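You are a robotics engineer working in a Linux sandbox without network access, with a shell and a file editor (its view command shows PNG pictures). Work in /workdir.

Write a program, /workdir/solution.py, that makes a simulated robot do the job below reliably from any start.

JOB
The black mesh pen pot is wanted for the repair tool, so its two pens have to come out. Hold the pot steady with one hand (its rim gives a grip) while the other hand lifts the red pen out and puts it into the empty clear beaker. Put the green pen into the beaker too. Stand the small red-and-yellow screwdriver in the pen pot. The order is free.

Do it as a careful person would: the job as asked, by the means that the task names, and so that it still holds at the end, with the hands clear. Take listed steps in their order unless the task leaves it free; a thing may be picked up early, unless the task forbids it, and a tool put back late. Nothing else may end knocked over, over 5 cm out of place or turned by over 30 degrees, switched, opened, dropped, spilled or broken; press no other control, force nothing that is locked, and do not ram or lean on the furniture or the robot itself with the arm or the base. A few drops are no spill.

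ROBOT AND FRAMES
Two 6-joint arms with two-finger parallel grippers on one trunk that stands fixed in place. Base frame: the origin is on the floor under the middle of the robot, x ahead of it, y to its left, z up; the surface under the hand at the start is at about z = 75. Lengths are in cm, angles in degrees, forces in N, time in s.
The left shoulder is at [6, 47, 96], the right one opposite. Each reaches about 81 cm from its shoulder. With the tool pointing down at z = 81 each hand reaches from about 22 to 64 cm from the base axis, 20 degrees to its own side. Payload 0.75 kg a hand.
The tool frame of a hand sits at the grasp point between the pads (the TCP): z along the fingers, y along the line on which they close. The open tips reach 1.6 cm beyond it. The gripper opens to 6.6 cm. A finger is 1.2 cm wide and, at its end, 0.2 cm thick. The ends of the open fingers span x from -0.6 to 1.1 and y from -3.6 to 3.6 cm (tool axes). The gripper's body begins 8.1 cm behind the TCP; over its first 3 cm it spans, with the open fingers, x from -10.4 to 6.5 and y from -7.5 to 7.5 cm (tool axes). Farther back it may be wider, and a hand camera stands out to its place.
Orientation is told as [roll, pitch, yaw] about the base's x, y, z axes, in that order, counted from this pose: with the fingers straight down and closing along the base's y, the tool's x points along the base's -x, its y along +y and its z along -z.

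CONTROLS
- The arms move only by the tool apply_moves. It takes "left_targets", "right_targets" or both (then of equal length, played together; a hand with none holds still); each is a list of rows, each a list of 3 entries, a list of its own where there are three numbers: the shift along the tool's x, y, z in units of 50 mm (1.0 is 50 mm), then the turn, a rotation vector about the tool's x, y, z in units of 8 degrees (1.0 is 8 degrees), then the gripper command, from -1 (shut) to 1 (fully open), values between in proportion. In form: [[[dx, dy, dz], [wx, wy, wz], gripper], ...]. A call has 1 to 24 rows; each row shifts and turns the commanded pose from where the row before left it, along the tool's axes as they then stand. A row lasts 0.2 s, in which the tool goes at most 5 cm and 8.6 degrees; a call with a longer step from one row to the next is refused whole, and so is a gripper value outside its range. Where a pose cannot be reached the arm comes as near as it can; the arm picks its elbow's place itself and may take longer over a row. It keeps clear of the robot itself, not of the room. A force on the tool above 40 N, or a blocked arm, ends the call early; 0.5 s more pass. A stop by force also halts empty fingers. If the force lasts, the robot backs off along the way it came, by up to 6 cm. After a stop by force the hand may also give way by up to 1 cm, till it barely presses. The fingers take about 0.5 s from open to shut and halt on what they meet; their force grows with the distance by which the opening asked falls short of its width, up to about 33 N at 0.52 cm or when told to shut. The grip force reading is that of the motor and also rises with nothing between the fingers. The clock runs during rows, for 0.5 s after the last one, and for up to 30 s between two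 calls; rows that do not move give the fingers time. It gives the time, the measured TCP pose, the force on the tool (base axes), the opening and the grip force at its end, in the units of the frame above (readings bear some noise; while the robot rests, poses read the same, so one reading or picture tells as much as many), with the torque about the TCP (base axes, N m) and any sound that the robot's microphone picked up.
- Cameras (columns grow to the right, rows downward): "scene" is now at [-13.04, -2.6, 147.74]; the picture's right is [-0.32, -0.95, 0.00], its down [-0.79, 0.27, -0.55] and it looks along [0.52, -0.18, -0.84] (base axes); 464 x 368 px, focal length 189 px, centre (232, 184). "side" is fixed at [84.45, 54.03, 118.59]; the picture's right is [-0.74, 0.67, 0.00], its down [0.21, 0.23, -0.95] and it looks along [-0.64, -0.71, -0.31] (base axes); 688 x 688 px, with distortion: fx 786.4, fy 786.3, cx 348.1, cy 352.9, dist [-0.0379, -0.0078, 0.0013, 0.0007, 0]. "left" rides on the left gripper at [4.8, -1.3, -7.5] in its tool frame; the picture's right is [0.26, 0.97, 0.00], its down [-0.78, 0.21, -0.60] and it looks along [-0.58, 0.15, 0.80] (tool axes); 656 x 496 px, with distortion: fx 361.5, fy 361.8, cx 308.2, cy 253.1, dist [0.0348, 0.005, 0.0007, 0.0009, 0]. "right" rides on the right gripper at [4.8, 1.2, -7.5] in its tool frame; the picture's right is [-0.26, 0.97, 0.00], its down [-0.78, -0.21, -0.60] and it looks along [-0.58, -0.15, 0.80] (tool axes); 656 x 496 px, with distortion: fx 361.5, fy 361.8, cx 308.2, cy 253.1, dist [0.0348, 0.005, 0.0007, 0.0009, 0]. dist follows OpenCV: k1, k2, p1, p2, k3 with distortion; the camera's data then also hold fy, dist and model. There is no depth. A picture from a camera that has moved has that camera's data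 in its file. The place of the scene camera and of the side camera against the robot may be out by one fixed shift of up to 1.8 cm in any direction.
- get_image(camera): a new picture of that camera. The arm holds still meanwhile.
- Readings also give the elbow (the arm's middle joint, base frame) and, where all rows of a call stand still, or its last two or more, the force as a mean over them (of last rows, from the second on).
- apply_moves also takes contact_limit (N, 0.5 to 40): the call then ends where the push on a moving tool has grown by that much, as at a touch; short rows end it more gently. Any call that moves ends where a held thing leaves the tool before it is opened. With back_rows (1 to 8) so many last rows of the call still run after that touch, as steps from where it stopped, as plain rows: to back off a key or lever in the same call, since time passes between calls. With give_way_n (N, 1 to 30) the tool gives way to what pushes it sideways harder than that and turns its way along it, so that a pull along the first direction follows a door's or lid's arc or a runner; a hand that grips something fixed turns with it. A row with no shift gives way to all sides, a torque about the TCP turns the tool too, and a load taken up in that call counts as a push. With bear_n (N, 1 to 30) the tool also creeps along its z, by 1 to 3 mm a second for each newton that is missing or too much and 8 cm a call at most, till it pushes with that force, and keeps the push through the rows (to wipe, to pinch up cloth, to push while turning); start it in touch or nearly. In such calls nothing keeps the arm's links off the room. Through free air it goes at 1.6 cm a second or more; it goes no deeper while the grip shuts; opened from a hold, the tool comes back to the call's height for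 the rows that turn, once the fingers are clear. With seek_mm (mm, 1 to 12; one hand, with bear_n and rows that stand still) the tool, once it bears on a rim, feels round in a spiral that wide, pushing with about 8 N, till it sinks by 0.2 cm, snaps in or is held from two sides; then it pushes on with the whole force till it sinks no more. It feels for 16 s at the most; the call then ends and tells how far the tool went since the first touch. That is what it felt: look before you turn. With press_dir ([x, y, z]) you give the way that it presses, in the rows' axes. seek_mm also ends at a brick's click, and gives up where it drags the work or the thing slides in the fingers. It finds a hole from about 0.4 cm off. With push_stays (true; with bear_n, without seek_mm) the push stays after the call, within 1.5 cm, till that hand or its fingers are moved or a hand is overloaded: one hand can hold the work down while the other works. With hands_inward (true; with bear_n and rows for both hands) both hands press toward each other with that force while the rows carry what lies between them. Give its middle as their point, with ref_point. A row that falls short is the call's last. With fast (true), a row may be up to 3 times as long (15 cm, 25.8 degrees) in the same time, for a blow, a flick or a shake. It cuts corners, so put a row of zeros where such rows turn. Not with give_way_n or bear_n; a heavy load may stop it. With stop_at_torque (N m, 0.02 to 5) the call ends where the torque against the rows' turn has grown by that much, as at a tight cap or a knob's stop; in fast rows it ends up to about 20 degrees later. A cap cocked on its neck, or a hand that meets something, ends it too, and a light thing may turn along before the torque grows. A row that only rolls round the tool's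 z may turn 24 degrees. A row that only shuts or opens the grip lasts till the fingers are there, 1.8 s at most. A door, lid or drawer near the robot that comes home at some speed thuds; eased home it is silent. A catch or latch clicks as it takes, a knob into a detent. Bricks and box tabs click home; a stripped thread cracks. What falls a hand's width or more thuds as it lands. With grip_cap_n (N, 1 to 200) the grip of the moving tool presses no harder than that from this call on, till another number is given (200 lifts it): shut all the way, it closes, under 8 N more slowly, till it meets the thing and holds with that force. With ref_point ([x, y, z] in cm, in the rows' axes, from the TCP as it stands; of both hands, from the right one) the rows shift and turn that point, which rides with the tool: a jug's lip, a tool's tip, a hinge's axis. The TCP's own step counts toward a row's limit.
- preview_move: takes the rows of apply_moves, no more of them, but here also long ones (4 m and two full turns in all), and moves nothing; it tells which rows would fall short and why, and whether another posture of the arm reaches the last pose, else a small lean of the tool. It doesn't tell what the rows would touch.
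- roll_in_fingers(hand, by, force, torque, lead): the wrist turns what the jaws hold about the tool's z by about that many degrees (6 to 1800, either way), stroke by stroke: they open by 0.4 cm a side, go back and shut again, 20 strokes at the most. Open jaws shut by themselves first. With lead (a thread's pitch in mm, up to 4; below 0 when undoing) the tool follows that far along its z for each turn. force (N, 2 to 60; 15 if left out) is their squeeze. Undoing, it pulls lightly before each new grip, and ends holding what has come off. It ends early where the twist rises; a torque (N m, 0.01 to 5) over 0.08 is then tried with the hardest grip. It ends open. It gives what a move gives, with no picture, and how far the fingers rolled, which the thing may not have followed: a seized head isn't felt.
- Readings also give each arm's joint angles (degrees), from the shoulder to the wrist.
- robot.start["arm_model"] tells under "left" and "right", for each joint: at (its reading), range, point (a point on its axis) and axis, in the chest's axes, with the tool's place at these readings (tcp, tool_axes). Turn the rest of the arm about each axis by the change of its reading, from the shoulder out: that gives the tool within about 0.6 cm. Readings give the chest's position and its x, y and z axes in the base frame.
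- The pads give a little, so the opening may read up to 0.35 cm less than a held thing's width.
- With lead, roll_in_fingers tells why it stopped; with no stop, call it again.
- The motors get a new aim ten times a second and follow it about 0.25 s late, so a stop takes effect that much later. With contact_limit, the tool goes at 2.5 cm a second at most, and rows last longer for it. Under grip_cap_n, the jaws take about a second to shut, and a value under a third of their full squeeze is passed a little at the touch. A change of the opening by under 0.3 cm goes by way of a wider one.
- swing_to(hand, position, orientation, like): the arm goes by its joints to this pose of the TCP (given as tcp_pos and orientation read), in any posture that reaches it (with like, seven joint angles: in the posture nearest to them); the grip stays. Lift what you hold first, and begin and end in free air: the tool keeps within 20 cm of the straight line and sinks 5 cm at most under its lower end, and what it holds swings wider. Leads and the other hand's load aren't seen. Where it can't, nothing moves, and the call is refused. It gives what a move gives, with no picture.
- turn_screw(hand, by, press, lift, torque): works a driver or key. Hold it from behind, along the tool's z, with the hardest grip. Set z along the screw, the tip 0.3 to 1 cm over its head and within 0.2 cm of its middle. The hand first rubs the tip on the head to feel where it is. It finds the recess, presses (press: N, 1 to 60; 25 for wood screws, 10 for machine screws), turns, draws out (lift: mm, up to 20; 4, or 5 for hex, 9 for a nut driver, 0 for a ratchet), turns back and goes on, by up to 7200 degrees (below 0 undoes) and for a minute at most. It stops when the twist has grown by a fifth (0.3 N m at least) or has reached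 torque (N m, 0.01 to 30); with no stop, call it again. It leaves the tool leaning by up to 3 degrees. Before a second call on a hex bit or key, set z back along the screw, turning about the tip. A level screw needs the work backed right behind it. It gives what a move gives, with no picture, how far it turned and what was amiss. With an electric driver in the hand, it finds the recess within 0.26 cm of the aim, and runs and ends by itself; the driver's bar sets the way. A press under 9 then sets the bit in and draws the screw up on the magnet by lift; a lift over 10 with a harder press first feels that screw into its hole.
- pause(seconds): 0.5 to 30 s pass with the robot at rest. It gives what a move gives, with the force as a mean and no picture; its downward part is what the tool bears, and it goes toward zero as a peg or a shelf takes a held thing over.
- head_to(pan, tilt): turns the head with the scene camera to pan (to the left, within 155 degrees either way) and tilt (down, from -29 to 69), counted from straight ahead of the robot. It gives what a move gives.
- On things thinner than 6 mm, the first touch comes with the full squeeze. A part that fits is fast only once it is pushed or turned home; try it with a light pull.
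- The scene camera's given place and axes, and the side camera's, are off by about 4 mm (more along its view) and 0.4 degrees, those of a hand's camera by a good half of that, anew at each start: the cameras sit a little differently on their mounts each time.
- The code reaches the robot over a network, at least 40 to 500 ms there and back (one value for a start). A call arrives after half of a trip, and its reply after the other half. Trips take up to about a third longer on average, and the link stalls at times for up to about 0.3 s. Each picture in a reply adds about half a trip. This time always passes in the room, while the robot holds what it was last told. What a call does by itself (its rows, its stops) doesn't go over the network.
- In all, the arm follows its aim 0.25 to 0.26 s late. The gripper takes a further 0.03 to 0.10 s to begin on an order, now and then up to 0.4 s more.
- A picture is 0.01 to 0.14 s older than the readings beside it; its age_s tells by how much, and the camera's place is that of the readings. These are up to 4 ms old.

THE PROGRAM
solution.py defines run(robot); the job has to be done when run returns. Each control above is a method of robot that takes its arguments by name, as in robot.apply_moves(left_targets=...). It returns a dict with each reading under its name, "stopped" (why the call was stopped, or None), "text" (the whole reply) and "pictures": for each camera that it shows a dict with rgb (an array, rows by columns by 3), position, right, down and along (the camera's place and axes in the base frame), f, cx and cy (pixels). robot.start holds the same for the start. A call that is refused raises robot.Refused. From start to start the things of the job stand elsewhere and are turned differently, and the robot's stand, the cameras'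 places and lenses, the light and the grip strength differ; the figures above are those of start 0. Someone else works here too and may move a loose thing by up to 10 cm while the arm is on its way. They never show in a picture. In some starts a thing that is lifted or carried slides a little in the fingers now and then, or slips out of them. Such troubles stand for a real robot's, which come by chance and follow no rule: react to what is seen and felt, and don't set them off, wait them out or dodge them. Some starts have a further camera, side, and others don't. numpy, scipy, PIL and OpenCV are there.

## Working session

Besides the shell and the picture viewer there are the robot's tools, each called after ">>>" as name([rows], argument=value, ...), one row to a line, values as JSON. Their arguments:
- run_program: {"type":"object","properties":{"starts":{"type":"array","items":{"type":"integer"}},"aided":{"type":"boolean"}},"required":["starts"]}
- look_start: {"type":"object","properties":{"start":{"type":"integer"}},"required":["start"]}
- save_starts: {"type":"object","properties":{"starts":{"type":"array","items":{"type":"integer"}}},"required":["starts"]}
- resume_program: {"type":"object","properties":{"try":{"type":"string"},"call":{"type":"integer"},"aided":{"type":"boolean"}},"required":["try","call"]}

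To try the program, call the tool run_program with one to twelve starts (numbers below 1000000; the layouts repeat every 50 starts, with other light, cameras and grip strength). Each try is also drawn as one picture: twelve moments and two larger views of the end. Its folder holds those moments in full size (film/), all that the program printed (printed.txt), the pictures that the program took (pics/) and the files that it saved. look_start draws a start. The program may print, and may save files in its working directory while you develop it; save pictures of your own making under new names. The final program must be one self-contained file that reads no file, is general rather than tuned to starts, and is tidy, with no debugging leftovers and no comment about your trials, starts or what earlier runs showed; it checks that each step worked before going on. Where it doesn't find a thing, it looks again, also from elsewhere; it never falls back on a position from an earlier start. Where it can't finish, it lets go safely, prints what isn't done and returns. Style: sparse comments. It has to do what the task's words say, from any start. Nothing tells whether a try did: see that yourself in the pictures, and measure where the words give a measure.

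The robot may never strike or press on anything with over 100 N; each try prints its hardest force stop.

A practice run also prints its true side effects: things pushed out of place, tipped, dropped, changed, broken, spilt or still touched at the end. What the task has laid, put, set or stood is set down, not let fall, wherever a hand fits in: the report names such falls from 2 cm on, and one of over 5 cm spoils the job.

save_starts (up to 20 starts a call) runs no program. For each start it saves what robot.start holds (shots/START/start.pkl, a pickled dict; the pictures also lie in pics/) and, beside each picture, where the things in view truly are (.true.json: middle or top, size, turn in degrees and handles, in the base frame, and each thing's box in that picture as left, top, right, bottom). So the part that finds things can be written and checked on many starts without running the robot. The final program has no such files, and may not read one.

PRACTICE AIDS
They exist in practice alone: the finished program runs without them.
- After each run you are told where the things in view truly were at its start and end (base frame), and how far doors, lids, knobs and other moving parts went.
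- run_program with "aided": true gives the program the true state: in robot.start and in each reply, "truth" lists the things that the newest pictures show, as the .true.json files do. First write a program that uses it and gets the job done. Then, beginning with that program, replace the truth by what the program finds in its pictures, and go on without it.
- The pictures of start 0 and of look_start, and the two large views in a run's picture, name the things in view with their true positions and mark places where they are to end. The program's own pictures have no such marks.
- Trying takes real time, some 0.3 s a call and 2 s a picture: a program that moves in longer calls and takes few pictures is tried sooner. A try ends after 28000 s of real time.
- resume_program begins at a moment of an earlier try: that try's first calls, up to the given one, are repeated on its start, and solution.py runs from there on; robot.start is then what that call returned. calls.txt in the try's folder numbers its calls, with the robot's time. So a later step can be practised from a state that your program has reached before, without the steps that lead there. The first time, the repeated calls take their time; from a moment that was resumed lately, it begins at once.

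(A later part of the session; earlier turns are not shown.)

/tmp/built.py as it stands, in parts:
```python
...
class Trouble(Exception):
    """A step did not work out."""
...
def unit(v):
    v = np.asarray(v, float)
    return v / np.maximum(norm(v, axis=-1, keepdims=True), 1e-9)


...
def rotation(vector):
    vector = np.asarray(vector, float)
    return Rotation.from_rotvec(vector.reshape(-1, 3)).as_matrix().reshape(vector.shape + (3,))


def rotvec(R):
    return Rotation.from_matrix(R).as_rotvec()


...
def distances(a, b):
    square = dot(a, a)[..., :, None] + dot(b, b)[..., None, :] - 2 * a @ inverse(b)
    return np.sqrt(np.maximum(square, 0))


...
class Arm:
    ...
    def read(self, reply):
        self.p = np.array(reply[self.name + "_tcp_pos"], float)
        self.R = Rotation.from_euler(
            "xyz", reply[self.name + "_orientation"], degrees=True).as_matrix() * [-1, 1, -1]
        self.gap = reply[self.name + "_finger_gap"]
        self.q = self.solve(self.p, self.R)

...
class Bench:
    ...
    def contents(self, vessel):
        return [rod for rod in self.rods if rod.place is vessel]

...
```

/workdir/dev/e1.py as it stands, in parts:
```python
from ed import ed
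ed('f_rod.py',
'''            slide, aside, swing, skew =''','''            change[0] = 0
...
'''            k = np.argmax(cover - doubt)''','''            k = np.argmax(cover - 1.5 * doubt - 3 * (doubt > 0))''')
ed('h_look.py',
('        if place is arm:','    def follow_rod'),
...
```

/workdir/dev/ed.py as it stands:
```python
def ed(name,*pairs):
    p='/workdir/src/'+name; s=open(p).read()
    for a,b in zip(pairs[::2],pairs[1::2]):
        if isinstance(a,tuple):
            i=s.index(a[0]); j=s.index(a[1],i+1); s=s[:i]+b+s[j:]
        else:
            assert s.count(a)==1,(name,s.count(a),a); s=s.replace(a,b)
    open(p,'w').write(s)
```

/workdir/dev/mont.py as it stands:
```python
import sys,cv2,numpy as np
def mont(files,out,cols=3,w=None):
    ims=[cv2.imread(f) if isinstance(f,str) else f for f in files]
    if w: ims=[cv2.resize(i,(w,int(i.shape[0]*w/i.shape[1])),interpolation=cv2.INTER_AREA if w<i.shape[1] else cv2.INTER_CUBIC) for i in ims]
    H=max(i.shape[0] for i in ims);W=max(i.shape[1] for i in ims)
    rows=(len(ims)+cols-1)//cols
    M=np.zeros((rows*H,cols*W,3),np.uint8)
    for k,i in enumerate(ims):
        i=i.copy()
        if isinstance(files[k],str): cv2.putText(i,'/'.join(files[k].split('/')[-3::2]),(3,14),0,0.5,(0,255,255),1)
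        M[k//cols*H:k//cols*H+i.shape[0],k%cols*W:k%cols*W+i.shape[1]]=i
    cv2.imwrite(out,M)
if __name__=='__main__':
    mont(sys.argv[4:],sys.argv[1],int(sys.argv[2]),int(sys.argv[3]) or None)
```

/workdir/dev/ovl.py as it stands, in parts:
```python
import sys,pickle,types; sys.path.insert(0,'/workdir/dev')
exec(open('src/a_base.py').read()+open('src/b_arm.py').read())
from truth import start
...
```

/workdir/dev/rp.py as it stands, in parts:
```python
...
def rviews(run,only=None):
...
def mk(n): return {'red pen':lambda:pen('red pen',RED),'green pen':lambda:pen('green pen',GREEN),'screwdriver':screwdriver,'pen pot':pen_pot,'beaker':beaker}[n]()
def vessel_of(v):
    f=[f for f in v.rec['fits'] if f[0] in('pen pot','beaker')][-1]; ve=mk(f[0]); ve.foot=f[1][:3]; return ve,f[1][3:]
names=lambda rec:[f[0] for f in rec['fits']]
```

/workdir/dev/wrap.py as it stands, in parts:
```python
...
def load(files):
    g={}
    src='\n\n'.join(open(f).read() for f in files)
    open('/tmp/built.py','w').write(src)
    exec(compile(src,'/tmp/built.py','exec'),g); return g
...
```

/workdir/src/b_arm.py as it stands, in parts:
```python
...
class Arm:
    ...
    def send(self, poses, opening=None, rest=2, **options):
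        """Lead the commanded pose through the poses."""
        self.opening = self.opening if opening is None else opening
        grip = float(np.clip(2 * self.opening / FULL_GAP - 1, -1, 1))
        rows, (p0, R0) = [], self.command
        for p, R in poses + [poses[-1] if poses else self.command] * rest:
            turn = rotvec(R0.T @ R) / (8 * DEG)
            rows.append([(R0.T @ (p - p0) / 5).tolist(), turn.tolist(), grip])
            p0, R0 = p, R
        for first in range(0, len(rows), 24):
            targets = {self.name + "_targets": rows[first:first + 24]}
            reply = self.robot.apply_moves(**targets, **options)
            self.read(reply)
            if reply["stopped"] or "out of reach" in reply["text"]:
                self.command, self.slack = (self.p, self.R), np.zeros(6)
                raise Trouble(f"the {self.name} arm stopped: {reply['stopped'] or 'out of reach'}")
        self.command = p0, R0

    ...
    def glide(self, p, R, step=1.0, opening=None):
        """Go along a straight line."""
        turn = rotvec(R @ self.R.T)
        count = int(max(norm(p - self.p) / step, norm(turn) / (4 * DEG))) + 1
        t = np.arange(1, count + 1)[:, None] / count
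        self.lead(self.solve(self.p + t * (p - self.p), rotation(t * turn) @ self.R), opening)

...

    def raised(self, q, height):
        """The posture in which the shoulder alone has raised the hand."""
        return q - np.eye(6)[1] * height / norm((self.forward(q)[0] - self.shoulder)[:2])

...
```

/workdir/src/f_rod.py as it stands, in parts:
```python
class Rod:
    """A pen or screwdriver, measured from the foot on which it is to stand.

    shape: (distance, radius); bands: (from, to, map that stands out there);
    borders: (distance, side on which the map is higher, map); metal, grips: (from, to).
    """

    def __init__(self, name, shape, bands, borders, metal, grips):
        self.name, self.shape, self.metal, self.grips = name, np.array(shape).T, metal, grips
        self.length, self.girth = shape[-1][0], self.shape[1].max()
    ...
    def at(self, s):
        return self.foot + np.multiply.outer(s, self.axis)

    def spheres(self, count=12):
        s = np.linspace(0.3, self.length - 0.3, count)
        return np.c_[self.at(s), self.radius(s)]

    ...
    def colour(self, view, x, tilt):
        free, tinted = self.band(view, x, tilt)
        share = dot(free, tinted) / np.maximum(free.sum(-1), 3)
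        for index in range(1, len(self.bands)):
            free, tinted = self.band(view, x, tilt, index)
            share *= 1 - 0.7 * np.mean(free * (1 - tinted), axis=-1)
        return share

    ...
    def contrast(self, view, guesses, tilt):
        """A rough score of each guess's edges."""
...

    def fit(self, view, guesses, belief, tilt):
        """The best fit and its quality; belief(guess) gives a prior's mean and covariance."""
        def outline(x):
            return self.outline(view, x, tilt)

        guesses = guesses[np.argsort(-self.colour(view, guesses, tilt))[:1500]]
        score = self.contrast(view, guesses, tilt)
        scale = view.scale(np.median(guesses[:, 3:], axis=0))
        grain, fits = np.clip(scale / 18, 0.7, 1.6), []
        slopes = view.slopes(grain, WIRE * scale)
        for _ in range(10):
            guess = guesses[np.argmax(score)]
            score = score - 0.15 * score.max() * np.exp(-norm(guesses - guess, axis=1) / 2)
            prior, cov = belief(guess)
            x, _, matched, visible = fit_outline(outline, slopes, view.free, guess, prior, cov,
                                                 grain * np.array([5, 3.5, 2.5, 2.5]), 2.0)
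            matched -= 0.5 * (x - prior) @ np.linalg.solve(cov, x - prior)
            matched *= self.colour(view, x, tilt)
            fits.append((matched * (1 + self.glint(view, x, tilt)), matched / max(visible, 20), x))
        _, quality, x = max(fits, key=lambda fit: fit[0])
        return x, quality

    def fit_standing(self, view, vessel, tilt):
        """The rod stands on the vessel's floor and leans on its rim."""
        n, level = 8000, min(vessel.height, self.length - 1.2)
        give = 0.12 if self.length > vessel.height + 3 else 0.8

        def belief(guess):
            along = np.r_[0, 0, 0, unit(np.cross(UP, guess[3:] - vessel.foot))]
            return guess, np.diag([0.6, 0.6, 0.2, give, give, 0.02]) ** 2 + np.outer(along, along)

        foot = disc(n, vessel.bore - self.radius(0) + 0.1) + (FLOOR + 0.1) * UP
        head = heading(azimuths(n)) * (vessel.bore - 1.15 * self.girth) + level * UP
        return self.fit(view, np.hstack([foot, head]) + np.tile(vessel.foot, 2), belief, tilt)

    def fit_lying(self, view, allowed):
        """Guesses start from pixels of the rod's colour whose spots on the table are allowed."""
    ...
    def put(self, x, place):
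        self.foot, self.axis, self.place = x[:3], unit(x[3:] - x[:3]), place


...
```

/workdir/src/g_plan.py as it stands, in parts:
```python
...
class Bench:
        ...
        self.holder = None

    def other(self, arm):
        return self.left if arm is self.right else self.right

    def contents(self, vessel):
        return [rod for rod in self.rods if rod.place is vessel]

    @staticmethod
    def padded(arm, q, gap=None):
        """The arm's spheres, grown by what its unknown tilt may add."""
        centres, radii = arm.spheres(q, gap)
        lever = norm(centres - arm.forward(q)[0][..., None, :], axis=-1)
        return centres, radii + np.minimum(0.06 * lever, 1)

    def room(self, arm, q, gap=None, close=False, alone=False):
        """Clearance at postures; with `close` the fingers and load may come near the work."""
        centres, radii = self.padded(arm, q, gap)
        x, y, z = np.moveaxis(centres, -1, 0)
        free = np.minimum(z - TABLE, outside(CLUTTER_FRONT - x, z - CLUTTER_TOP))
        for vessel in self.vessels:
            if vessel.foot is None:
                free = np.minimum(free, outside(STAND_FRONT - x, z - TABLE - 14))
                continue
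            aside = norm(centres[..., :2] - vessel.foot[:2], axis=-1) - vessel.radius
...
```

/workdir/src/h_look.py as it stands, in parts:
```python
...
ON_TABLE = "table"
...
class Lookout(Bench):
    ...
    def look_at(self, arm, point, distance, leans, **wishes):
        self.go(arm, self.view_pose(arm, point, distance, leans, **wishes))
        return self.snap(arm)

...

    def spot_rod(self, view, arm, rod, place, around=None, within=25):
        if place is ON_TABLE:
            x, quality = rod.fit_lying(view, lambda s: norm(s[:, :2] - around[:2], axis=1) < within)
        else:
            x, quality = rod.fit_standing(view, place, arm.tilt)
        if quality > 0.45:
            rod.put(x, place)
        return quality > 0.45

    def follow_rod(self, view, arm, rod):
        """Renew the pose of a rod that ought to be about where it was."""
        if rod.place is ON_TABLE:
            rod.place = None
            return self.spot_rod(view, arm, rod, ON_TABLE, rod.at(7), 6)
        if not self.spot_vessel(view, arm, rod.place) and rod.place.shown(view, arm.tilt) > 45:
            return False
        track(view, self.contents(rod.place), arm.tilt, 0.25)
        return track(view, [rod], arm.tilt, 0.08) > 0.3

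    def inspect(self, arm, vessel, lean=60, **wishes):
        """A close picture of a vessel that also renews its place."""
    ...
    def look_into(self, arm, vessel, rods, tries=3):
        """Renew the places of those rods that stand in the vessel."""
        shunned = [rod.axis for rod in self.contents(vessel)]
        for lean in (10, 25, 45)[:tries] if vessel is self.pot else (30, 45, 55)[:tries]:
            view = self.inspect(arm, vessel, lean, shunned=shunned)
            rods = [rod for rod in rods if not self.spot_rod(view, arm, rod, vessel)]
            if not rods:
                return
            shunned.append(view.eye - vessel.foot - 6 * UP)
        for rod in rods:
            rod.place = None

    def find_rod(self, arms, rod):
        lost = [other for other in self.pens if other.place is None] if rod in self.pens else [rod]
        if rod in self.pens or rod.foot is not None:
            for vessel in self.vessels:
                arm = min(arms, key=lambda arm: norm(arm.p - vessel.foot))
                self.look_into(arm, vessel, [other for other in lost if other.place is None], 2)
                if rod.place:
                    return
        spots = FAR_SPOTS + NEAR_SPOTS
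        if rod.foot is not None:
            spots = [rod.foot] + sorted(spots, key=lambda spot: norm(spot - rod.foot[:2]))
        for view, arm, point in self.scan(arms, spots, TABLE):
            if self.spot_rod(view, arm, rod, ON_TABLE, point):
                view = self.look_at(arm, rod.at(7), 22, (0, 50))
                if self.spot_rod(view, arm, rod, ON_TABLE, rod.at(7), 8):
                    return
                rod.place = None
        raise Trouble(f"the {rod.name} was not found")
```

View /workdir/dev/m1.png

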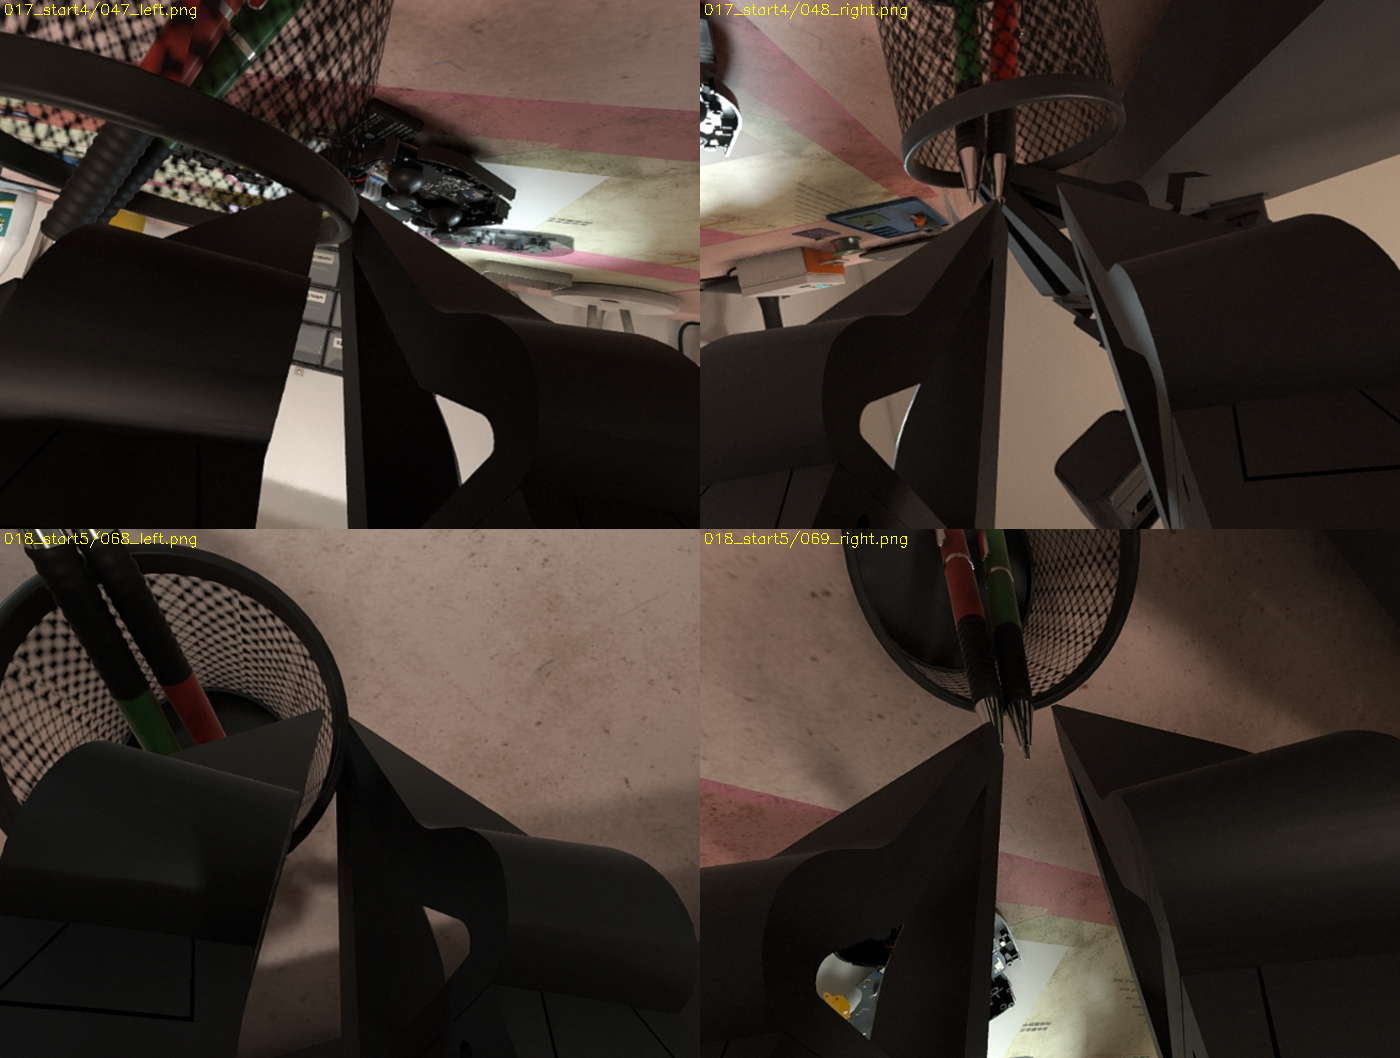

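```bash
cd /workdir; sed -n 1,110p runs/016_start4/trace.txt | cut -c1-170
```

```text
0 find_vessel  pen pot
3     pen pot wide q [0.92] [26.89 -5.52 74.87] d [ -2.11 -15.52  -0.13] tilt [-1.7  1.4  0.1]
5     pen pot  q [0.88] [26.67 -5.84 74.55] d [-0.22 -0.32 -0.39] tilt [-2.   2.7  0.3]
5 find_vessel  beaker
7     beaker wide q [0.92] [32.05 17.09 74.89] d [ 3.05  7.09 -0.11] tilt [ 0.6 -0.2  0. ]
9     beaker  q [0.84] [31.66 16.43 74.83] d [-0.38 -0.67 -0.11] tilt [-0.4 -1.1  0.1]
9 find_rod  red pen
9 look_into left pen pot  
11     pen pot  q [0.87] [26.74 -5.73 74.39] d [ 0.07  0.11 -0.38] tilt [-1.5  2.   0.4]
11     red pen q 0.82 [25.76 -2.99 74.93] [ 0.04 -0.53  0.85]
11     green pen q 0.8 [27.8  -2.78 74.87] [ 0.01 -0.53  0.85]
11 hold_pot
14     pen pot  q [0.84] [26.92 -6.57 74.8 ] d [ 0.18 -0.84  0.11] tilt [-1.8  3.4  1.4]
14 close_in left cost 7.5  
16     pen pot  q [0.87] [27.01 -6.77 75.17] d [ 0.09 -0.2   0.27] tilt [-1.5  3.6  1.2]
17       glide left [26.77 -2.63 89.36] err [ 0.16 -0.    0.09] F [-0.6, 15.9, 2.6] gap 2.81
18     pen pot  q [0.74] [26.96 -6.75 75.28] d [-0.05  0.03  0.19] tilt [-1.6  3.2  0.9]
19       glide left [26.72 -2.6  89.47] err [-0.08  0.01 -0.11] F [0.5, 1.1, -7.8] gap 2.81
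20       glide left [27.48 -2.9  87.64] err [-0.   -0.07  0.13] F [-2.5, 12.3, 4.6] gap 2.81
21       glide left [28.13 -3.15 86.09] err [ 0.03 -0.09  0.06] F [-3.4, 14.3, 3.5] gap 2.81
22       glide left [28.44 -3.27 85.36] err [-0.03 -0.14 -0.05] F [-1.3, 7.1, 4.1] gap 2.81
23       grip left 0 gap 0.51 14.4
23 look_into right pen pot 
25     pen pot  q [0.75] [27.35 -6.27 75.16] d [0.4  0.48 0.02] tilt [ 1.9 -0.1  0.4]
25     red pen q 0.79 [25.86 -3.39 75.62] [ 0.09 -0.53  0.84]
25     green pen q 0.77 [27.83 -3.37 75.51] [ 0.   -0.53  0.85]
25 pick right red pen cost 4.2 s 12.2 pivot 20
25 close_in right cost 4.2 s 12.2 pivot 20  
28     pen pot  q [0.8] [27.4  -6.55 75.43] d [ 0.05 -0.29  0.35] tilt [ 0.5 -2.4  0.3]
28     track 2 red pen q 0.71 tool shift [-0.11 -0.09 -0.07]
28     track 1 red pen q 0.75 tool shift [-0.01  0.01 -0.01]
29       glide right [ 27.16 -13.54  91.62] err [-0.32 -0.21 -0.16] F [-2.2, 1.2, -10.2] gap 1.61
30     pen pot  q [0.79] [27.47 -6.63 75.46] d [ 0.07 -0.07  0.25] tilt [ 0.8 -2.4  0.2]
30     track 2 red pen q 0.72 tool shift [-0.01 -0.03  0.06]
30     track 1 red pen q 0.78 tool shift [-0.   -0.01 -0.  ]
31       glide right [ 27.26 -13.55  91.63] err [0.1  0.13 0.16] F [-12.5, -7.4, 1.5] gap 1.61
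32       glide right [ 27.04 -12.23  89.53] err [ 0.26 -0.    0.18] F [1.4, -1.4, 6.6] gap 1.61
33       glide right [ 27.04 -12.23  89.53] err [-0.04  0.02 -0.03] F [2.3, 3.4, 4.1] gap 1.61
34       glide right [ 26.89 -11.32  88.09] err [ 0.76 -0.12  0.97] F [-5.8, -16.2, 14.7] gap 1.61
35       glide right [ 26.82 -10.9   87.42] err [1.28 0.15 1.75] F [-3.2, -24.7, 32.8] gap 1.68
36   [call 36 apply_moves stopped in row 2 (right hand): the force on the tool passed its limit at 40 N (the readings are from after the stop); the commanded pose is now 
36 PRINT Setback: the right arm stopped: stopped in row 2 (right hand): the force on the tool passed its limit at 40 N (the readings are from after the stop); the command
37       glide right [ 27.26 -13.55  91.63] err [-0.14  0.09 -0.26] F [11.0, 10.6, -7.7] gap 1.61
37 look_into right pen pot 
40     pen pot  q [0.79] [27.4  -6.2  75.34] d [-0.07  0.43  0.1 ] tilt [ 0.1 -1.   0.9]
40     red pen q 0.71 [26.05 -3.52 75.76] [ 0.15 -0.51  0.84]
40     green pen q 0.62 [28.71 -3.17 75.75] [-0.05 -0.54  0.84]
40 PRINT Setback: no free pose to take the red pen.
40 release_pot
41       grip left 2.8 gap 2.83 0.1
42       glide left [26.72 -2.6  89.47] err [0.02 0.19 0.41] F [3.8, -14.0, -6.9] gap 2.83
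42 hold_pot
45 PRINT Setback: no free pose to hold the pot.
45 release_pot
45 hold_pot
45 PRINT Setback: no free pose to hold the pot.
45 release_pot
45 hold_pot
45 PRINT Setback: no free pose to hold the pot.
45 release_pot
45 hold_pot
45 PRINT Setback: no free pose to hold the pot.
45 release_pot
45 hold_pot
48     pen pot  q [0.92] [26.4  -7.17 74.92] d [-1.01 -0.97 -0.25] tilt [0.3 3.  4.9]
48 close_in left cost 28.9  
50     pen pot  q [0.96] [26.1  -7.15 74.71] d [-0.3   0.02 -0.25] tilt [-0.5  2.2  3.2]
51       glide left [22.35 -5.1  88.61] err [ 0.11  0.06 -0.09] F [-5.6, 11.2, 4.3] gap 2.81
52     pen pot  q [0.91] [26.07 -7.22 74.71] d [-0.03 -0.08 -0.14] tilt [-0.4  2.4  2.4]
53       glide left [22.32 -5.18 88.61] err [-0.04 -0.11  0.02] F [7.0, -10.2, -7.2] gap 2.81
54       glide left [22.3  -6.17 86.88] err [ 0.06  0.06 -0.02] F [-4.4, 11.7, 6.5] gap 2.81
55       glide left [22.29 -7.02 85.4 ] err [-0.07 -0.06 -0.04] F [-4.4, 11.1, 5.3] gap 2.81
56       glide left [22.28 -7.42 84.71] err [-0.   -0.01  0.09] F [-3.9, 10.4, 6.7] gap 2.81
57       grip left 0 gap 0.57 13.7
57 look_into right pen pot 
59     pen pot  q [0.88] [26.88 -7.17 75.43] d [0.81 0.05 0.58] tilt [0.7 0.1 0.7]
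59     red pen q 0.77 [26.4  -4.24 75.92] [ 0.05 -0.54  0.84]
59     green pen q 0.81 [27.86 -4.33 75.91] [-0.02 -0.53  0.85]
59 pick right red pen cost 5.4 s 11.9 pivot 15
59 close_in right cost 5.4 s 11.9 pivot 15  
61     pen pot  q [0.89] [27.19 -7.61 75.2 ] d [ 0.31 -0.44 -0.02] tilt [-0.7 -0.3  1. ]
61     track 2 red pen q 0.88 tool shift [ 0.06 -0.01  0.06]
61     track 1 red pen q 0.87 tool shift [-0. -0. -0.]
62       glide right [ 27.01 -13.5   91.39] err [-0.18  0.12 -0.01] F [10.0, 14.4, -1.8] gap 1.61
63     pen pot  q [0.88] [27.31 -7.67 75.16] d [ 0.12 -0.07  0.06] tilt [-0.9 -0.4  0.3]
63     track 2 red pen q 0.87 tool shift [ 0.01 -0.06 -0.02]
63     track 1 red pen q 0.87 tool shift [-0. -0. -0.]
64       glide right [ 27.06 -13.56  91.38] err [-0.13 -0.16  0.05] F [-10.2, -10.6, -1.6] gap 1.61
65       glide right [ 26.93 -12.56  89.09] err [0.35 0.01 0.16] F [1.0, 1.6, 6.3] gap 1.61
66       glide right [ 26.93 -12.56  89.09] err [-0.17 -0.07 -0.07] F [-1.3, -2.7, 3.4] gap 1.61
67       glide right [ 26.83 -11.88  87.54] err [-0.09  0.   -0.07] F [-7.2, -8.8, 2.7] gap 1.61
68       glide right [ 26.79 -11.56  86.8 ] err [ 0.08 -0.07 -0.07] F [-8.2, -11.6, 3.2] gap 1.61
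69       grip right 0.7467262068828759 gap 0.81 21.0
70       grip right 0 gap 0.81 21.5
71       glide right [ 27.02 -12.51  90.27] err [-0.24 -0.14 -0.2 ] F [-1.6, 1.2, -10.0] gap 0.81
72       glide right [ 27.35 -14.56  98.54] err [-0.13  0.01  0.03] F [-0.2, 0.9, -10.0] gap 0.81
73     held green pen cover 0 s 11.9 pv -22
73     held red pen cover 105 s 12.1 pv 17
73 stand right
74     held red pen cover 104 s 12.0 pv 17
77     beaker  q [0.78] [30.9  15.58 75.1 ] d [-0.76 -0.85  0.18] tilt [-1.1 -3.  -1.1]
77     held red pen cover 88 s 12.0 pv 19
77 close_in right cost 5.0  
79     held red pen cover 104 s 12.0 pv 17
79     beaker  q [0.71] [30.68 15.62 74.97] d [-0.22  0.04 -0.08] tilt [-0.8 -3.1 -0.9]
80       glide right [33.44  9.25 99.66] err [ 0.02 -0.01 -0.11] F [-3.6, -1.6, 1.7] gap 0.78
81     held red pen cover 103 s 12.0 pv 17
81     beaker  q [0.74] [30.56 15.68 74.95] d [-0.13  0.06 -0.03] tilt [-0.6 -2.8 -0.7]
82       glide right [33.31  9.31 99.64] err [ 0.22 -0.08  0.11] F [-7.4, -8.9, -8.7] gap 0.78
83       glide right [32.05 12.36 90.5 ] err [ 0.    0.29 -0.03] F [9.0, 11.5, 4.5] gap 0.78
```

```bash
cd /workdir; grep -n "" runs/016_start5/trace.txt | sed -n 40,75p | cut -c1-150; grep -h -B2 "passed its limit" runs/016_start*/trace.txt | grep -v PRINT | cut -c1-150; python dev/mont.py dev/m1.png 2 656 runs/016_start5/ovl/043.jpg runs/016_start4/ovl/040.jpg
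cat > /tmp/f.py <<'E'
import sys; sys.path.insert(0,'/workdir/dev')
from rp import *
rows=[]
for run in glob.glob('/workdir/runs/01[456]_start*'):
    st,log=pickle.load(open(run+'/log.pkl','rb')); rb=types.SimpleNamespace(start=st)
    A={h:Arm(rb,h) for h in('left','right')}
    for n,k,o in log:
        if n=='apply_moves':
            h='left' if 'left_targets' in k else 'right'; a=A[h]; a.read(o)
            rows.append((np.degrees(a.q[2]-a.crook),np.degrees(a.q[4]),norm(o[h+'_ft_force']),bool(o['stopped'] and 'force' in o['stopped'])))
            if rows[-1][3]: print(run,np.round(np.degrees(a.q)),np.round(rows[-1]))
r=np.array(rows)
for lo in range(15,120,10):
    m=(r[:,0]>=lo)&(r[:,0]<lo+10)
    if m.any(): print(lo,m.sum(),r[m,2].mean().round(1),r[m,2].max().round(1))
E
python /tmp/f.py
```

```text
40:47     track 1 green pen q 0.82 tool shift [ 0. -0.  0.]
41:48       glide right [35.23 -9.97 91.68] err [-0.02  0.01  0.03] F [-14.4, -13.6, -3.2] gap 1.59
42:49       glide right [34.23 -9.77 89.4 ] err [0.17 0.14 0.13] F [3.3, 2.3, 5.8] gap 1.59
43:50       glide right [34.23 -9.77 89.4 ] err [-0.05  0.1  -0.07] F [3.2, 3.0, 4.2] gap 1.59
44:51       glide right [33.55 -9.64 87.84] err [0.36 0.35 0.72] F [15.5, 13.1, 13.7] gap 1.51
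45:52       glide right [33.23 -9.57 87.11] err [0.6  0.29 1.38] F [19.4, 14.8, 24.1] gap 1.49
46:53       glide right [33.23 -9.57 87.11] err [0.39 0.16 1.37] F [11.8, 6.9, 29.9] gap 1.46
47:53 PRINT Setback: something is in the way of the right hand.
48:54       glide right [35.23 -9.97 91.68] err [-1.3  -0.61 -1.98] F [-13.3, -12.8, -2.2] gap 1.59
49:54 look_into right pen pot 
50:56     pen pot  q [0.9] [ 29.49 -10.66  75.09] d [-0.16  0.25  0.07] tilt [ 2.1  0.8 -0.4]
51:56     red pen q 0.83 [ 26.97 -12.29  75.49] [0.51 0.15 0.85]
52:56     green pen q 0.85 [ 26.4  -10.42  75.53] [0.54 0.07 0.84]
53:56 pick right red pen cost 3.1 s 12.2 pivot 24
54:56 close_in right cost 3.1 s 12.2 pivot 24  
55:58     pen pot  q [0.79] [ 29.24 -11.04  74.72] d [-0.25 -0.38 -0.32] tilt [ 0.8 -0.3 -1.8]
56:58     track 2 red pen q 0.53 tool shift [-0.06  0.12  0.11]
57:58     track 1 red pen q 0.65 tool shift [-0.02  0.04  0.05]
58:59       glide right [ 35.44 -10.63  90.98] err [-0.   -0.03  0.07] F [-5.1, -3.2, 2.0] gap 1.59
59:60     pen pot  q [0.8] [ 29.2  -10.98  74.65] d [-0.03  0.05 -0.21] tilt [ 0.5 -0.3 -2.1]
60:60     track 2 red pen q 0.66 tool shift [ 0.07 -0.04 -0.01]
61:60     track 1 red pen q 0.72 tool shift [-0.02  0.02  0.01]
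62:61       glide right [ 35.42 -10.64  90.89] err [-0.01  0.16  0.09] F [0.4, 0.0, 4.2] gap 1.59
63:62       glide right [ 34.17 -10.78  88.73] err [ 0.04 -0.03  0.  ] F [16.9, 13.7, -3.0] gap 1.59
64:63       glide right [ 33.31 -10.87  87.26] err [-0.02 -0.07 -0.1 ] F [17.0, 13.5, -3.6] gap 1.59
65:64       glide right [ 32.91 -10.92  86.57] err [ 0.06 -0.    0.2 ] F [15.9, 11.2, -3.9] gap 1.59
66:65       glide right [ 32.91 -10.92  86.57] err [-0.03  0.01 -0.02] F [3.6, 2.4, 4.7] gap 1.59
67:66       grip right 0.5979607894617595 gap 0.78 24.5
68:67       grip right 0 gap 0.78 23.8
69:68       glide right [ 33.64 -10.42  90.12] err [-0.24 -0.04 -0.22] F [-1.2, -0.3, -8.6] gap 0.81
70:69       glide right [35.4  -9.28 98.45] err [-0.07  0.11  0.1 ] F [-19.8, -14.9, -6.0] gap 0.81
71:70     held green pen cover 0 s 17.5 pv 26
72:70     held red pen cover 108 s 11.4 pv 27
73:70 stand right
74:71     held red pen cover 109 s 11.9 pv 23
75:73     beaker  q [0.62] [37.51 16.76 74.71] d [ 0.19 -0.06 -0.33] tilt [ 2.8  0.8 -0.7]
34       glide right [ 26.89 -11.32  88.09] err [ 0.76 -0.12  0.97] F [-5.8, -16.2, 14.7] gap 1.61
35       glide right [ 26.82 -10.9   87.42] err [1.28 0.15 1.75] F [-3.2, -24.7, 32.8] gap 1.68
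36   [call 36 apply_moves stopped in row 2 (right hand): the force on the tool passed its limit at 40 N (the readings are from after the stop); the co
--
88       glide right [32.64 11.17 92.6 ] err [-0.16 -0.02 -0.42] F [14.4, 21.3, -3.3] gap 1.89
88 look_into right beaker 
89   [call 89 apply_moves stopped in row 16 (right hand): the force on the tool passed its limit at 40 N (the readings are from after the stop); the c
--
110 stand right
113     held green pen cover 104 s 12.0 pv 25
114   [call 114 apply_moves stopped in row 3 (right hand): the force on the tool passed its limit at 40 N (the readings are from after the stop); the 
/workdir/runs/016_start4 [  40.   12.  128.   87.   42. -125.] [117.  42.   5.   1.]
/workdir/runs/016_start4 [50. 55. 35. 36. 76. -8.] [24. 76.  8.  1.]
/workdir/runs/016_start4 [ 49.  48.  36.  37.  88. -78.] [25. 88. 33.  1.]
15 14 21.9 35.4
25 21 19.9 33.5
35 40 21.7 35.2
45 71 16.4 29.5
55 94 15.2 25.7
65 157 12.5 34.3
75 123 12.6 25.2
85 82 11.6 27.4
95 46 10.6 17.6
105 33 8.7 16.4
115 10 14.5 41.2
```

View /workdir/dev/m1.png

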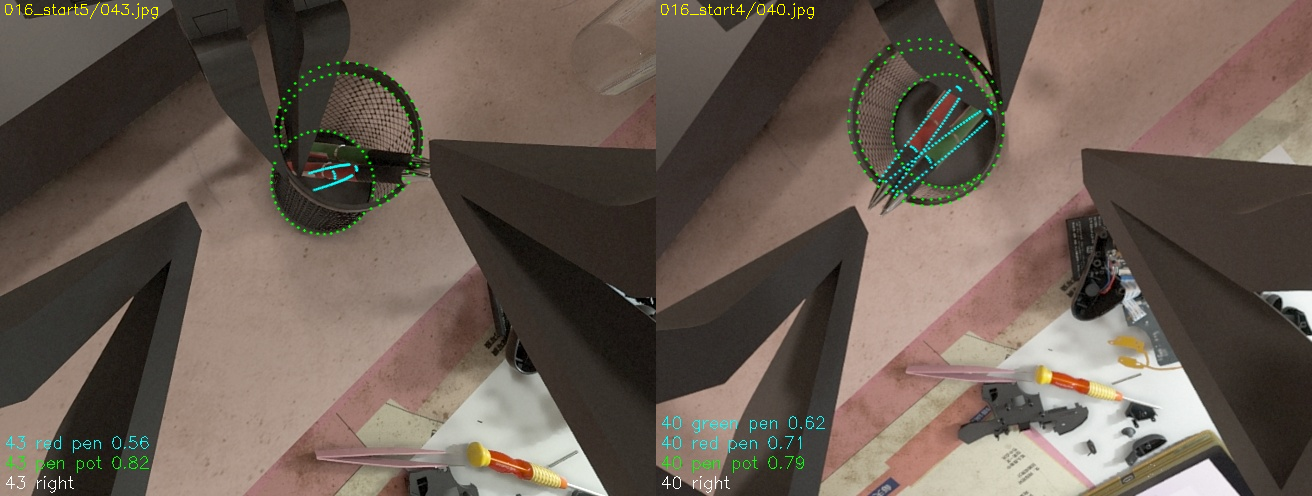

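```bash
cd /workdir/dev; cat > /tmp/e.py <<'E'
import sys; sys.path.insert(0,'/workdir/dev')
from ed import ed
ed('b_arm.py',
'''            turn = rotvec(R0.T @ R) / (8 * DEG)
            rows.append([(R0.T @ (p - p0) / 5).tolist(), turn.tolist(), grip])
''','''            shift, turn = (p - p0) / 5, rotvec(R0.T @ R) / (8 * DEG)
            count = int(max(norm(shift), norm(turn)) / 0.95) + 1
            for axes in R0 @ rotation(np.outer(np.arange(count) / count, turn * 8 * DEG)):
                rows.append([(shift @ axes / count).tolist(), (turn / count).tolist(), grip])
''',
'''    def raised(self''','''    def creep(self, p, R):
        """Go on in short stages, and no farther than one in which the hand is held up."""
        way = p - self.p
        for point in np.linspace(self.p, p, int(norm(way) / 0.85) + 2)[1:]:
            self.glide(point, R, step=0.35)
            if (point - self.p) @ unit(way) > 0.45:
                raise Trouble(f"something is in the way of the {self.name} hand")

    def raised(self''')
ed('f_rod.py',
'''    def fit(self, view, guesses, belief, tilt):
        """The best fit and its quality; belief(guess) gives a prior's mean and covariance."""
        def outline(x):
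            return self.outline(view, x, tilt)

        guesses = guesses[np.argsort(-self.colour(view, guesses, tilt))[:1500]]
        score = self.contrast(view, guesses, tilt)
''','''    def plausible(self, view, x, others):
        """Low for poses that are seen end on or that pass through other rods."""
        axis = unit(x[..., 3:] - x[..., :3])
        sine = norm(np.cross(axis, unit(view.eye - x[..., :3])), axis=-1)
        line = x[..., None, :3] + np.linspace(0.5, 0.85 * self.length, 24)[:, None] * axis[..., None, :]
        weight = np.clip(sine / 0.4, 0.4, 1)
        for other in others:
            apart = distances(line, other.spheres(30)[:26, :3]).min((-1, -2))
            weight = weight * np.clip(apart / 0.75, 0.4, 1)
        return weight

    def fit(self, view, guesses, belief, tilt, others=()):
        """The best fit and its quality; belief(guess) gives a prior's mean and covariance."""
        def outline(x):
            return self.outline(view, x, tilt)

        guesses = guesses[np.argsort(-self.colour(view, guesses, tilt))[:1500]]
        score = self.contrast(view, guesses, tilt) * self.plausible(view, guesses, others)
''',
'''            matched *= self.colour(view, x, tilt)
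''','''            matched *= self.colour(view, x, tilt) * self.plausible(view, x, others)
''',
'def fit_standing(self, view, vessel, tilt):','def fit_standing(self, view, vessel, tilt, others=()):',
'np.tile(vessel.foot, 2), belief, tilt)','np.tile(vessel.foot, 2), belief, tilt, others)')
ed('h_look.py',
('    def spot_rod(','    def follow_rod'),'''    @staticmethod
    def spot_lying(view, rod, around, within):
        x, quality = rod.fit_lying(view, lambda s: norm(s[:, :2] - around[:2], axis=1) < within)
        rod.place = None
        if quality > 0.45:
            rod.put(x, ON_TABLE)
        return quality > 0.45

''',
'''            rod.place = None
            return self.spot_rod(view, arm, rod, ON_TABLE, rod.at(7), 6)''','''            return self.spot_lying(view, rod, rod.at(7), 6)''',
('        shunned = [rod.axis for','    def find_rod'),'''        shunned, found = [rod.axis for rod in self.contents(vessel)], []
        for lean in (10, 25, 45)[:tries] if vessel is self.pot else (30, 45, 55)[:tries]:
            view = self.inspect(arm, vessel, lean, shunned=shunned)
            for rod in rods:
                x, quality = rod.fit_standing(view, vessel, arm.tilt, found)
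                if quality > 0.45:
                    rod.put(x, vessel)
                    found.append(rod)
            rods = [rod for rod in rods if rod not in found]
            if not rods:
                return
            shunned.append(view.eye - vessel.foot - 6 * UP)
        for rod in rods:
            rod.place = None

''',
'''            if self.spot_rod(view, arm, rod, ON_TABLE, point):
                view = self.look_at(arm, rod.at(7), 22, (0, 50))
                if self.spot_rod(view, arm, rod, ON_TABLE, rod.at(7), 8):
                    return
                rod.place = None
''','''            if self.spot_lying(view, rod, point, 25):
                if self.spot_lying(self.look_at(arm, rod.at(7), 22, (0, 50)), rod, rod.at(7), 8):
                    return
''')
E
python /tmp/e.py
cat > tstand.py <<'E'
from rp import *
import sys
np.set_printoptions(precision=2,suppress=True,linewidth=200)
for run in sys.argv[1:]:
    for v in rviews(run,lambda r:any('pen' in n and 'pot' not in n or n=='screwdriver' for n in names(r)) and any(n in('pen pot','beaker') for n in names(r))):
        ve,tilt=vessel_of(v); found=[]
        for f in v.rec['fits']:
            if f[0] in('pen pot','beaker'): continue
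            rod=mk(f[0]); x,q=rod.fit_standing(v,ve,tilt,found); rod.put(x,ve)
            if q>.45: found.append(rod)
            old=mk(f[0]); old.put(f[1],ve); d=norm(old.at(rod.length)-rod.at(rod.length))
            if d>.3 or (q>.45)!=(f[3]>.45) or q<.55: print(v.run,v.n,ve.name,f[0],'q old %.2f new %.2f'%(f[3],q),'tip d %.2f'%d,old.axis,rod.axis)
E
(python tstand.py 015_start2 016_start3 016_start4 > /tmp/o1 & python tstand.py 016_start5 016_start6 > /tmp/o2; wait); cat /tmp/o1 /tmp/o2
```

```text
015_start2 29 pen pot red pen q old 0.74 new 0.29 tip d 0.08 [-0.41  0.39  0.82] [-0.4   0.39  0.83]
015_start2 31 pen pot red pen q old 0.79 new 0.73 tip d 8.20 [-0.41  0.39  0.83] [0.29 0.12 0.95]
015_start2 43 beaker red pen q old 0.76 new 0.01 tip d 13.66 [-0.36  0.12  0.93] [-0.24 -0.34  0.91]
015_start2 45 beaker red pen q old 0.76 new 0.11 tip d 11.91 [-0.29 -0.09  0.95] [-0.07 -0.02  1.  ]
015_start2 57 pen pot green pen q old 0.83 new 0.28 tip d 0.16 [-0.38  0.37  0.85] [-0.38  0.35  0.86]
015_start2 59 pen pot green pen q old 0.84 new 0.32 tip d 0.27 [-0.38  0.36  0.85] [-0.41  0.33  0.85]
015_start2 92 pen pot green pen q old 0.82 new 0.54 tip d 0.03 [0.53 0.17 0.83] [0.53 0.17 0.83]
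015_start2 107 beaker green pen q old 0.89 new 0.00 tip d 14.34 [-0.3  -0.1   0.95] [-0.11 -0.1   0.99]
015_start2 109 beaker green pen q old 0.82 new 0.14 tip d 13.50 [-0.14  0.01  0.99] [-0.38 -0.07  0.92]
015_start2 111 beaker green pen q old 0.83 new 0.11 tip d 13.66 [-0.18 -0.05  0.98] [-0.41 -0.27  0.87]
015_start2 120 beaker green pen q old 0.51 new 0.51 tip d 0.39 [-0.03 -0.13  0.99] [-0.11 -0.11  0.99]
015_start2 150 pen pot screwdriver q old 0.84 new 0.10 tip d 14.07 [-0.16  0.42  0.89] [ 0.01 -0.47  0.88]
015_start2 152 pen pot screwdriver q old 0.72 new 0.00 tip d 9.59 [-0.18  0.2   0.96] [ 0.09 -0.13  0.99]
015_start2 155 pen pot screwdriver q old 0.29 new 0.09 tip d 10.68 [-0.6  -0.08  0.8 ] [-0.2  -0.27  0.94]
015_start2 157 pen pot screwdriver q old 0.73 new 0.00 tip d 14.90 [-0.3  -0.26  0.92] [0.05 0.37 0.93]
015_start2 159 pen pot screwdriver q old 0.38 new 0.00 tip d 14.48 [ 0.06 -0.14  0.99] [0.04 0.18 0.98]
016_start3 35 pen pot green pen q old 0.63 new 0.38 tip d 0.43 [-0.23  0.46  0.86] [-0.31  0.42  0.85]
016_start3 37 pen pot green pen q old 0.71 new 0.36 tip d 2.33 [-0.24  0.46  0.85] [-0.44  0.2   0.87]
016_start3 61 beaker green pen q old 0.66 new 0.33 tip d 0.41 [-0.05 -0.33  0.94] [ 0.02 -0.33  0.94]
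016_start3 67 pen pot red pen q old 0.91 new 0.52 tip d 0.27 [-0.29  0.49  0.82] [-0.24  0.48  0.84]
016_start4 28 pen pot red pen q old 0.75 new 0.40 tip d 0.31 [ 0.09 -0.53  0.84] [ 0.1  -0.49  0.87]
016_start4 30 pen pot red pen q old 0.78 new 0.44 tip d 0.09 [ 0.09 -0.54  0.84] [ 0.08 -0.55  0.83]
016_start4 40 pen pot green pen q old 0.62 new 0.71 tip d 0.80 [-0.05 -0.54  0.84] [ 0.04 -0.51  0.86]
016_start4 63 pen pot red pen q old 0.87 new 0.51 tip d 0.13 [ 0.04 -0.56  0.83] [ 0.04 -0.56  0.83]
016_start4 128 beaker green pen q old 0.52 new 0.49 tip d 0.01 [ 0.05 -0.24  0.97] [ 0.05 -0.24  0.97]
016_start5 41 pen pot red pen q old 0.42 new 0.65 tip d 0.95 [0.37 0.16 0.91] [0.48 0.2  0.85]
016_start5 43 pen pot red pen q old 0.56 new 0.47 tip d 7.16 [ 0.02 -0.51  0.86] [0.49 0.25 0.84]
016_start5 47 pen pot green pen q old 0.82 new 0.54 tip d 0.40 [0.49 0.05 0.87] [0.53 0.09 0.85]
016_start5 58 pen pot red pen q old 0.65 new 0.18 tip d 1.25 [0.5  0.17 0.85] [0.46 0.3  0.84]
016_start5 60 pen pot red pen q old 0.72 new 0.24 tip d 0.97 [0.51 0.15 0.84] [0.46 0.1  0.88]
016_start5 83 beaker red pen q old 0.70 new 0.47 tip d 0.04 [-0.13 -0.33  0.93] [-0.13 -0.34  0.93]
016_start5 87 pen pot green pen q old 0.68 new 0.45 tip d 0.06 [0.54 0.06 0.84] [0.53 0.05 0.84]
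016_start5 110 beaker red pen q old 0.37 new 0.17 tip d 0.71 [ 0.09 -0.33  0.94] [-0.04 -0.33  0.94]
016_start5 110 beaker green pen q old 0.67 new 0.26 tip d 1.71 [ 0.06 -0.49  0.87] [-0.06 -0.51  0.86]
016_start5 112 beaker red pen q old 0.41 new 0.28 tip d 0.68 [-0.11 -0.44  0.89] [-0.02 -0.35  0.94]
016_start5 114 beaker red pen q old 0.72 new 0.70 tip d 0.44 [ 0.05 -0.43  0.9 ] [-0.02 -0.37  0.93]
016_start5 139 pen pot screwdriver q old 0.00 new 0.00 tip d 1.67 [0.04 0.01 1.  ] [-0.26  0.15  0.95]
016_start5 141 pen pot screwdriver q old 0.00 new 0.00 tip d 3.41 [ 0.08 -0.3   0.95] [ 0.12 -0.07  0.99]
016_start5 143 beaker screwdriver q old 0.05 new 0.04 tip d 0.04 [ 0.23 -0.36  0.9 ] [ 0.22 -0.36  0.9 ]
016_start5 145 beaker screwdriver q old 0.04 new 0.04 tip d 0.81 [ 0.04 -0.29  0.96] [ 0.19 -0.36  0.91]
016_start6 29 pen pot green pen q old 0.70 new 0.35 tip d 1.36 [0.17 0.51 0.85] [0.29 0.44 0.85]
016_start6 31 pen pot green pen q old 0.74 new 0.52 tip d 0.35 [0.16 0.51 0.84] [0.21 0.52 0.83]
016_start6 59 pen pot red pen q old 0.72 new 0.35 tip d 0.08 [0.1  0.5  0.86] [0.11 0.51 0.85]
016_start6 61 pen pot red pen q old 0.72 new 0.35 tip d 0.05 [0.1  0.5  0.86] [0.1  0.51 0.86]
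016_start6 87 beaker red pen q old 0.47 new 0.32 tip d 0.01 [-0.03 -0.    1.  ] [-0.03  0.    1.  ]
```

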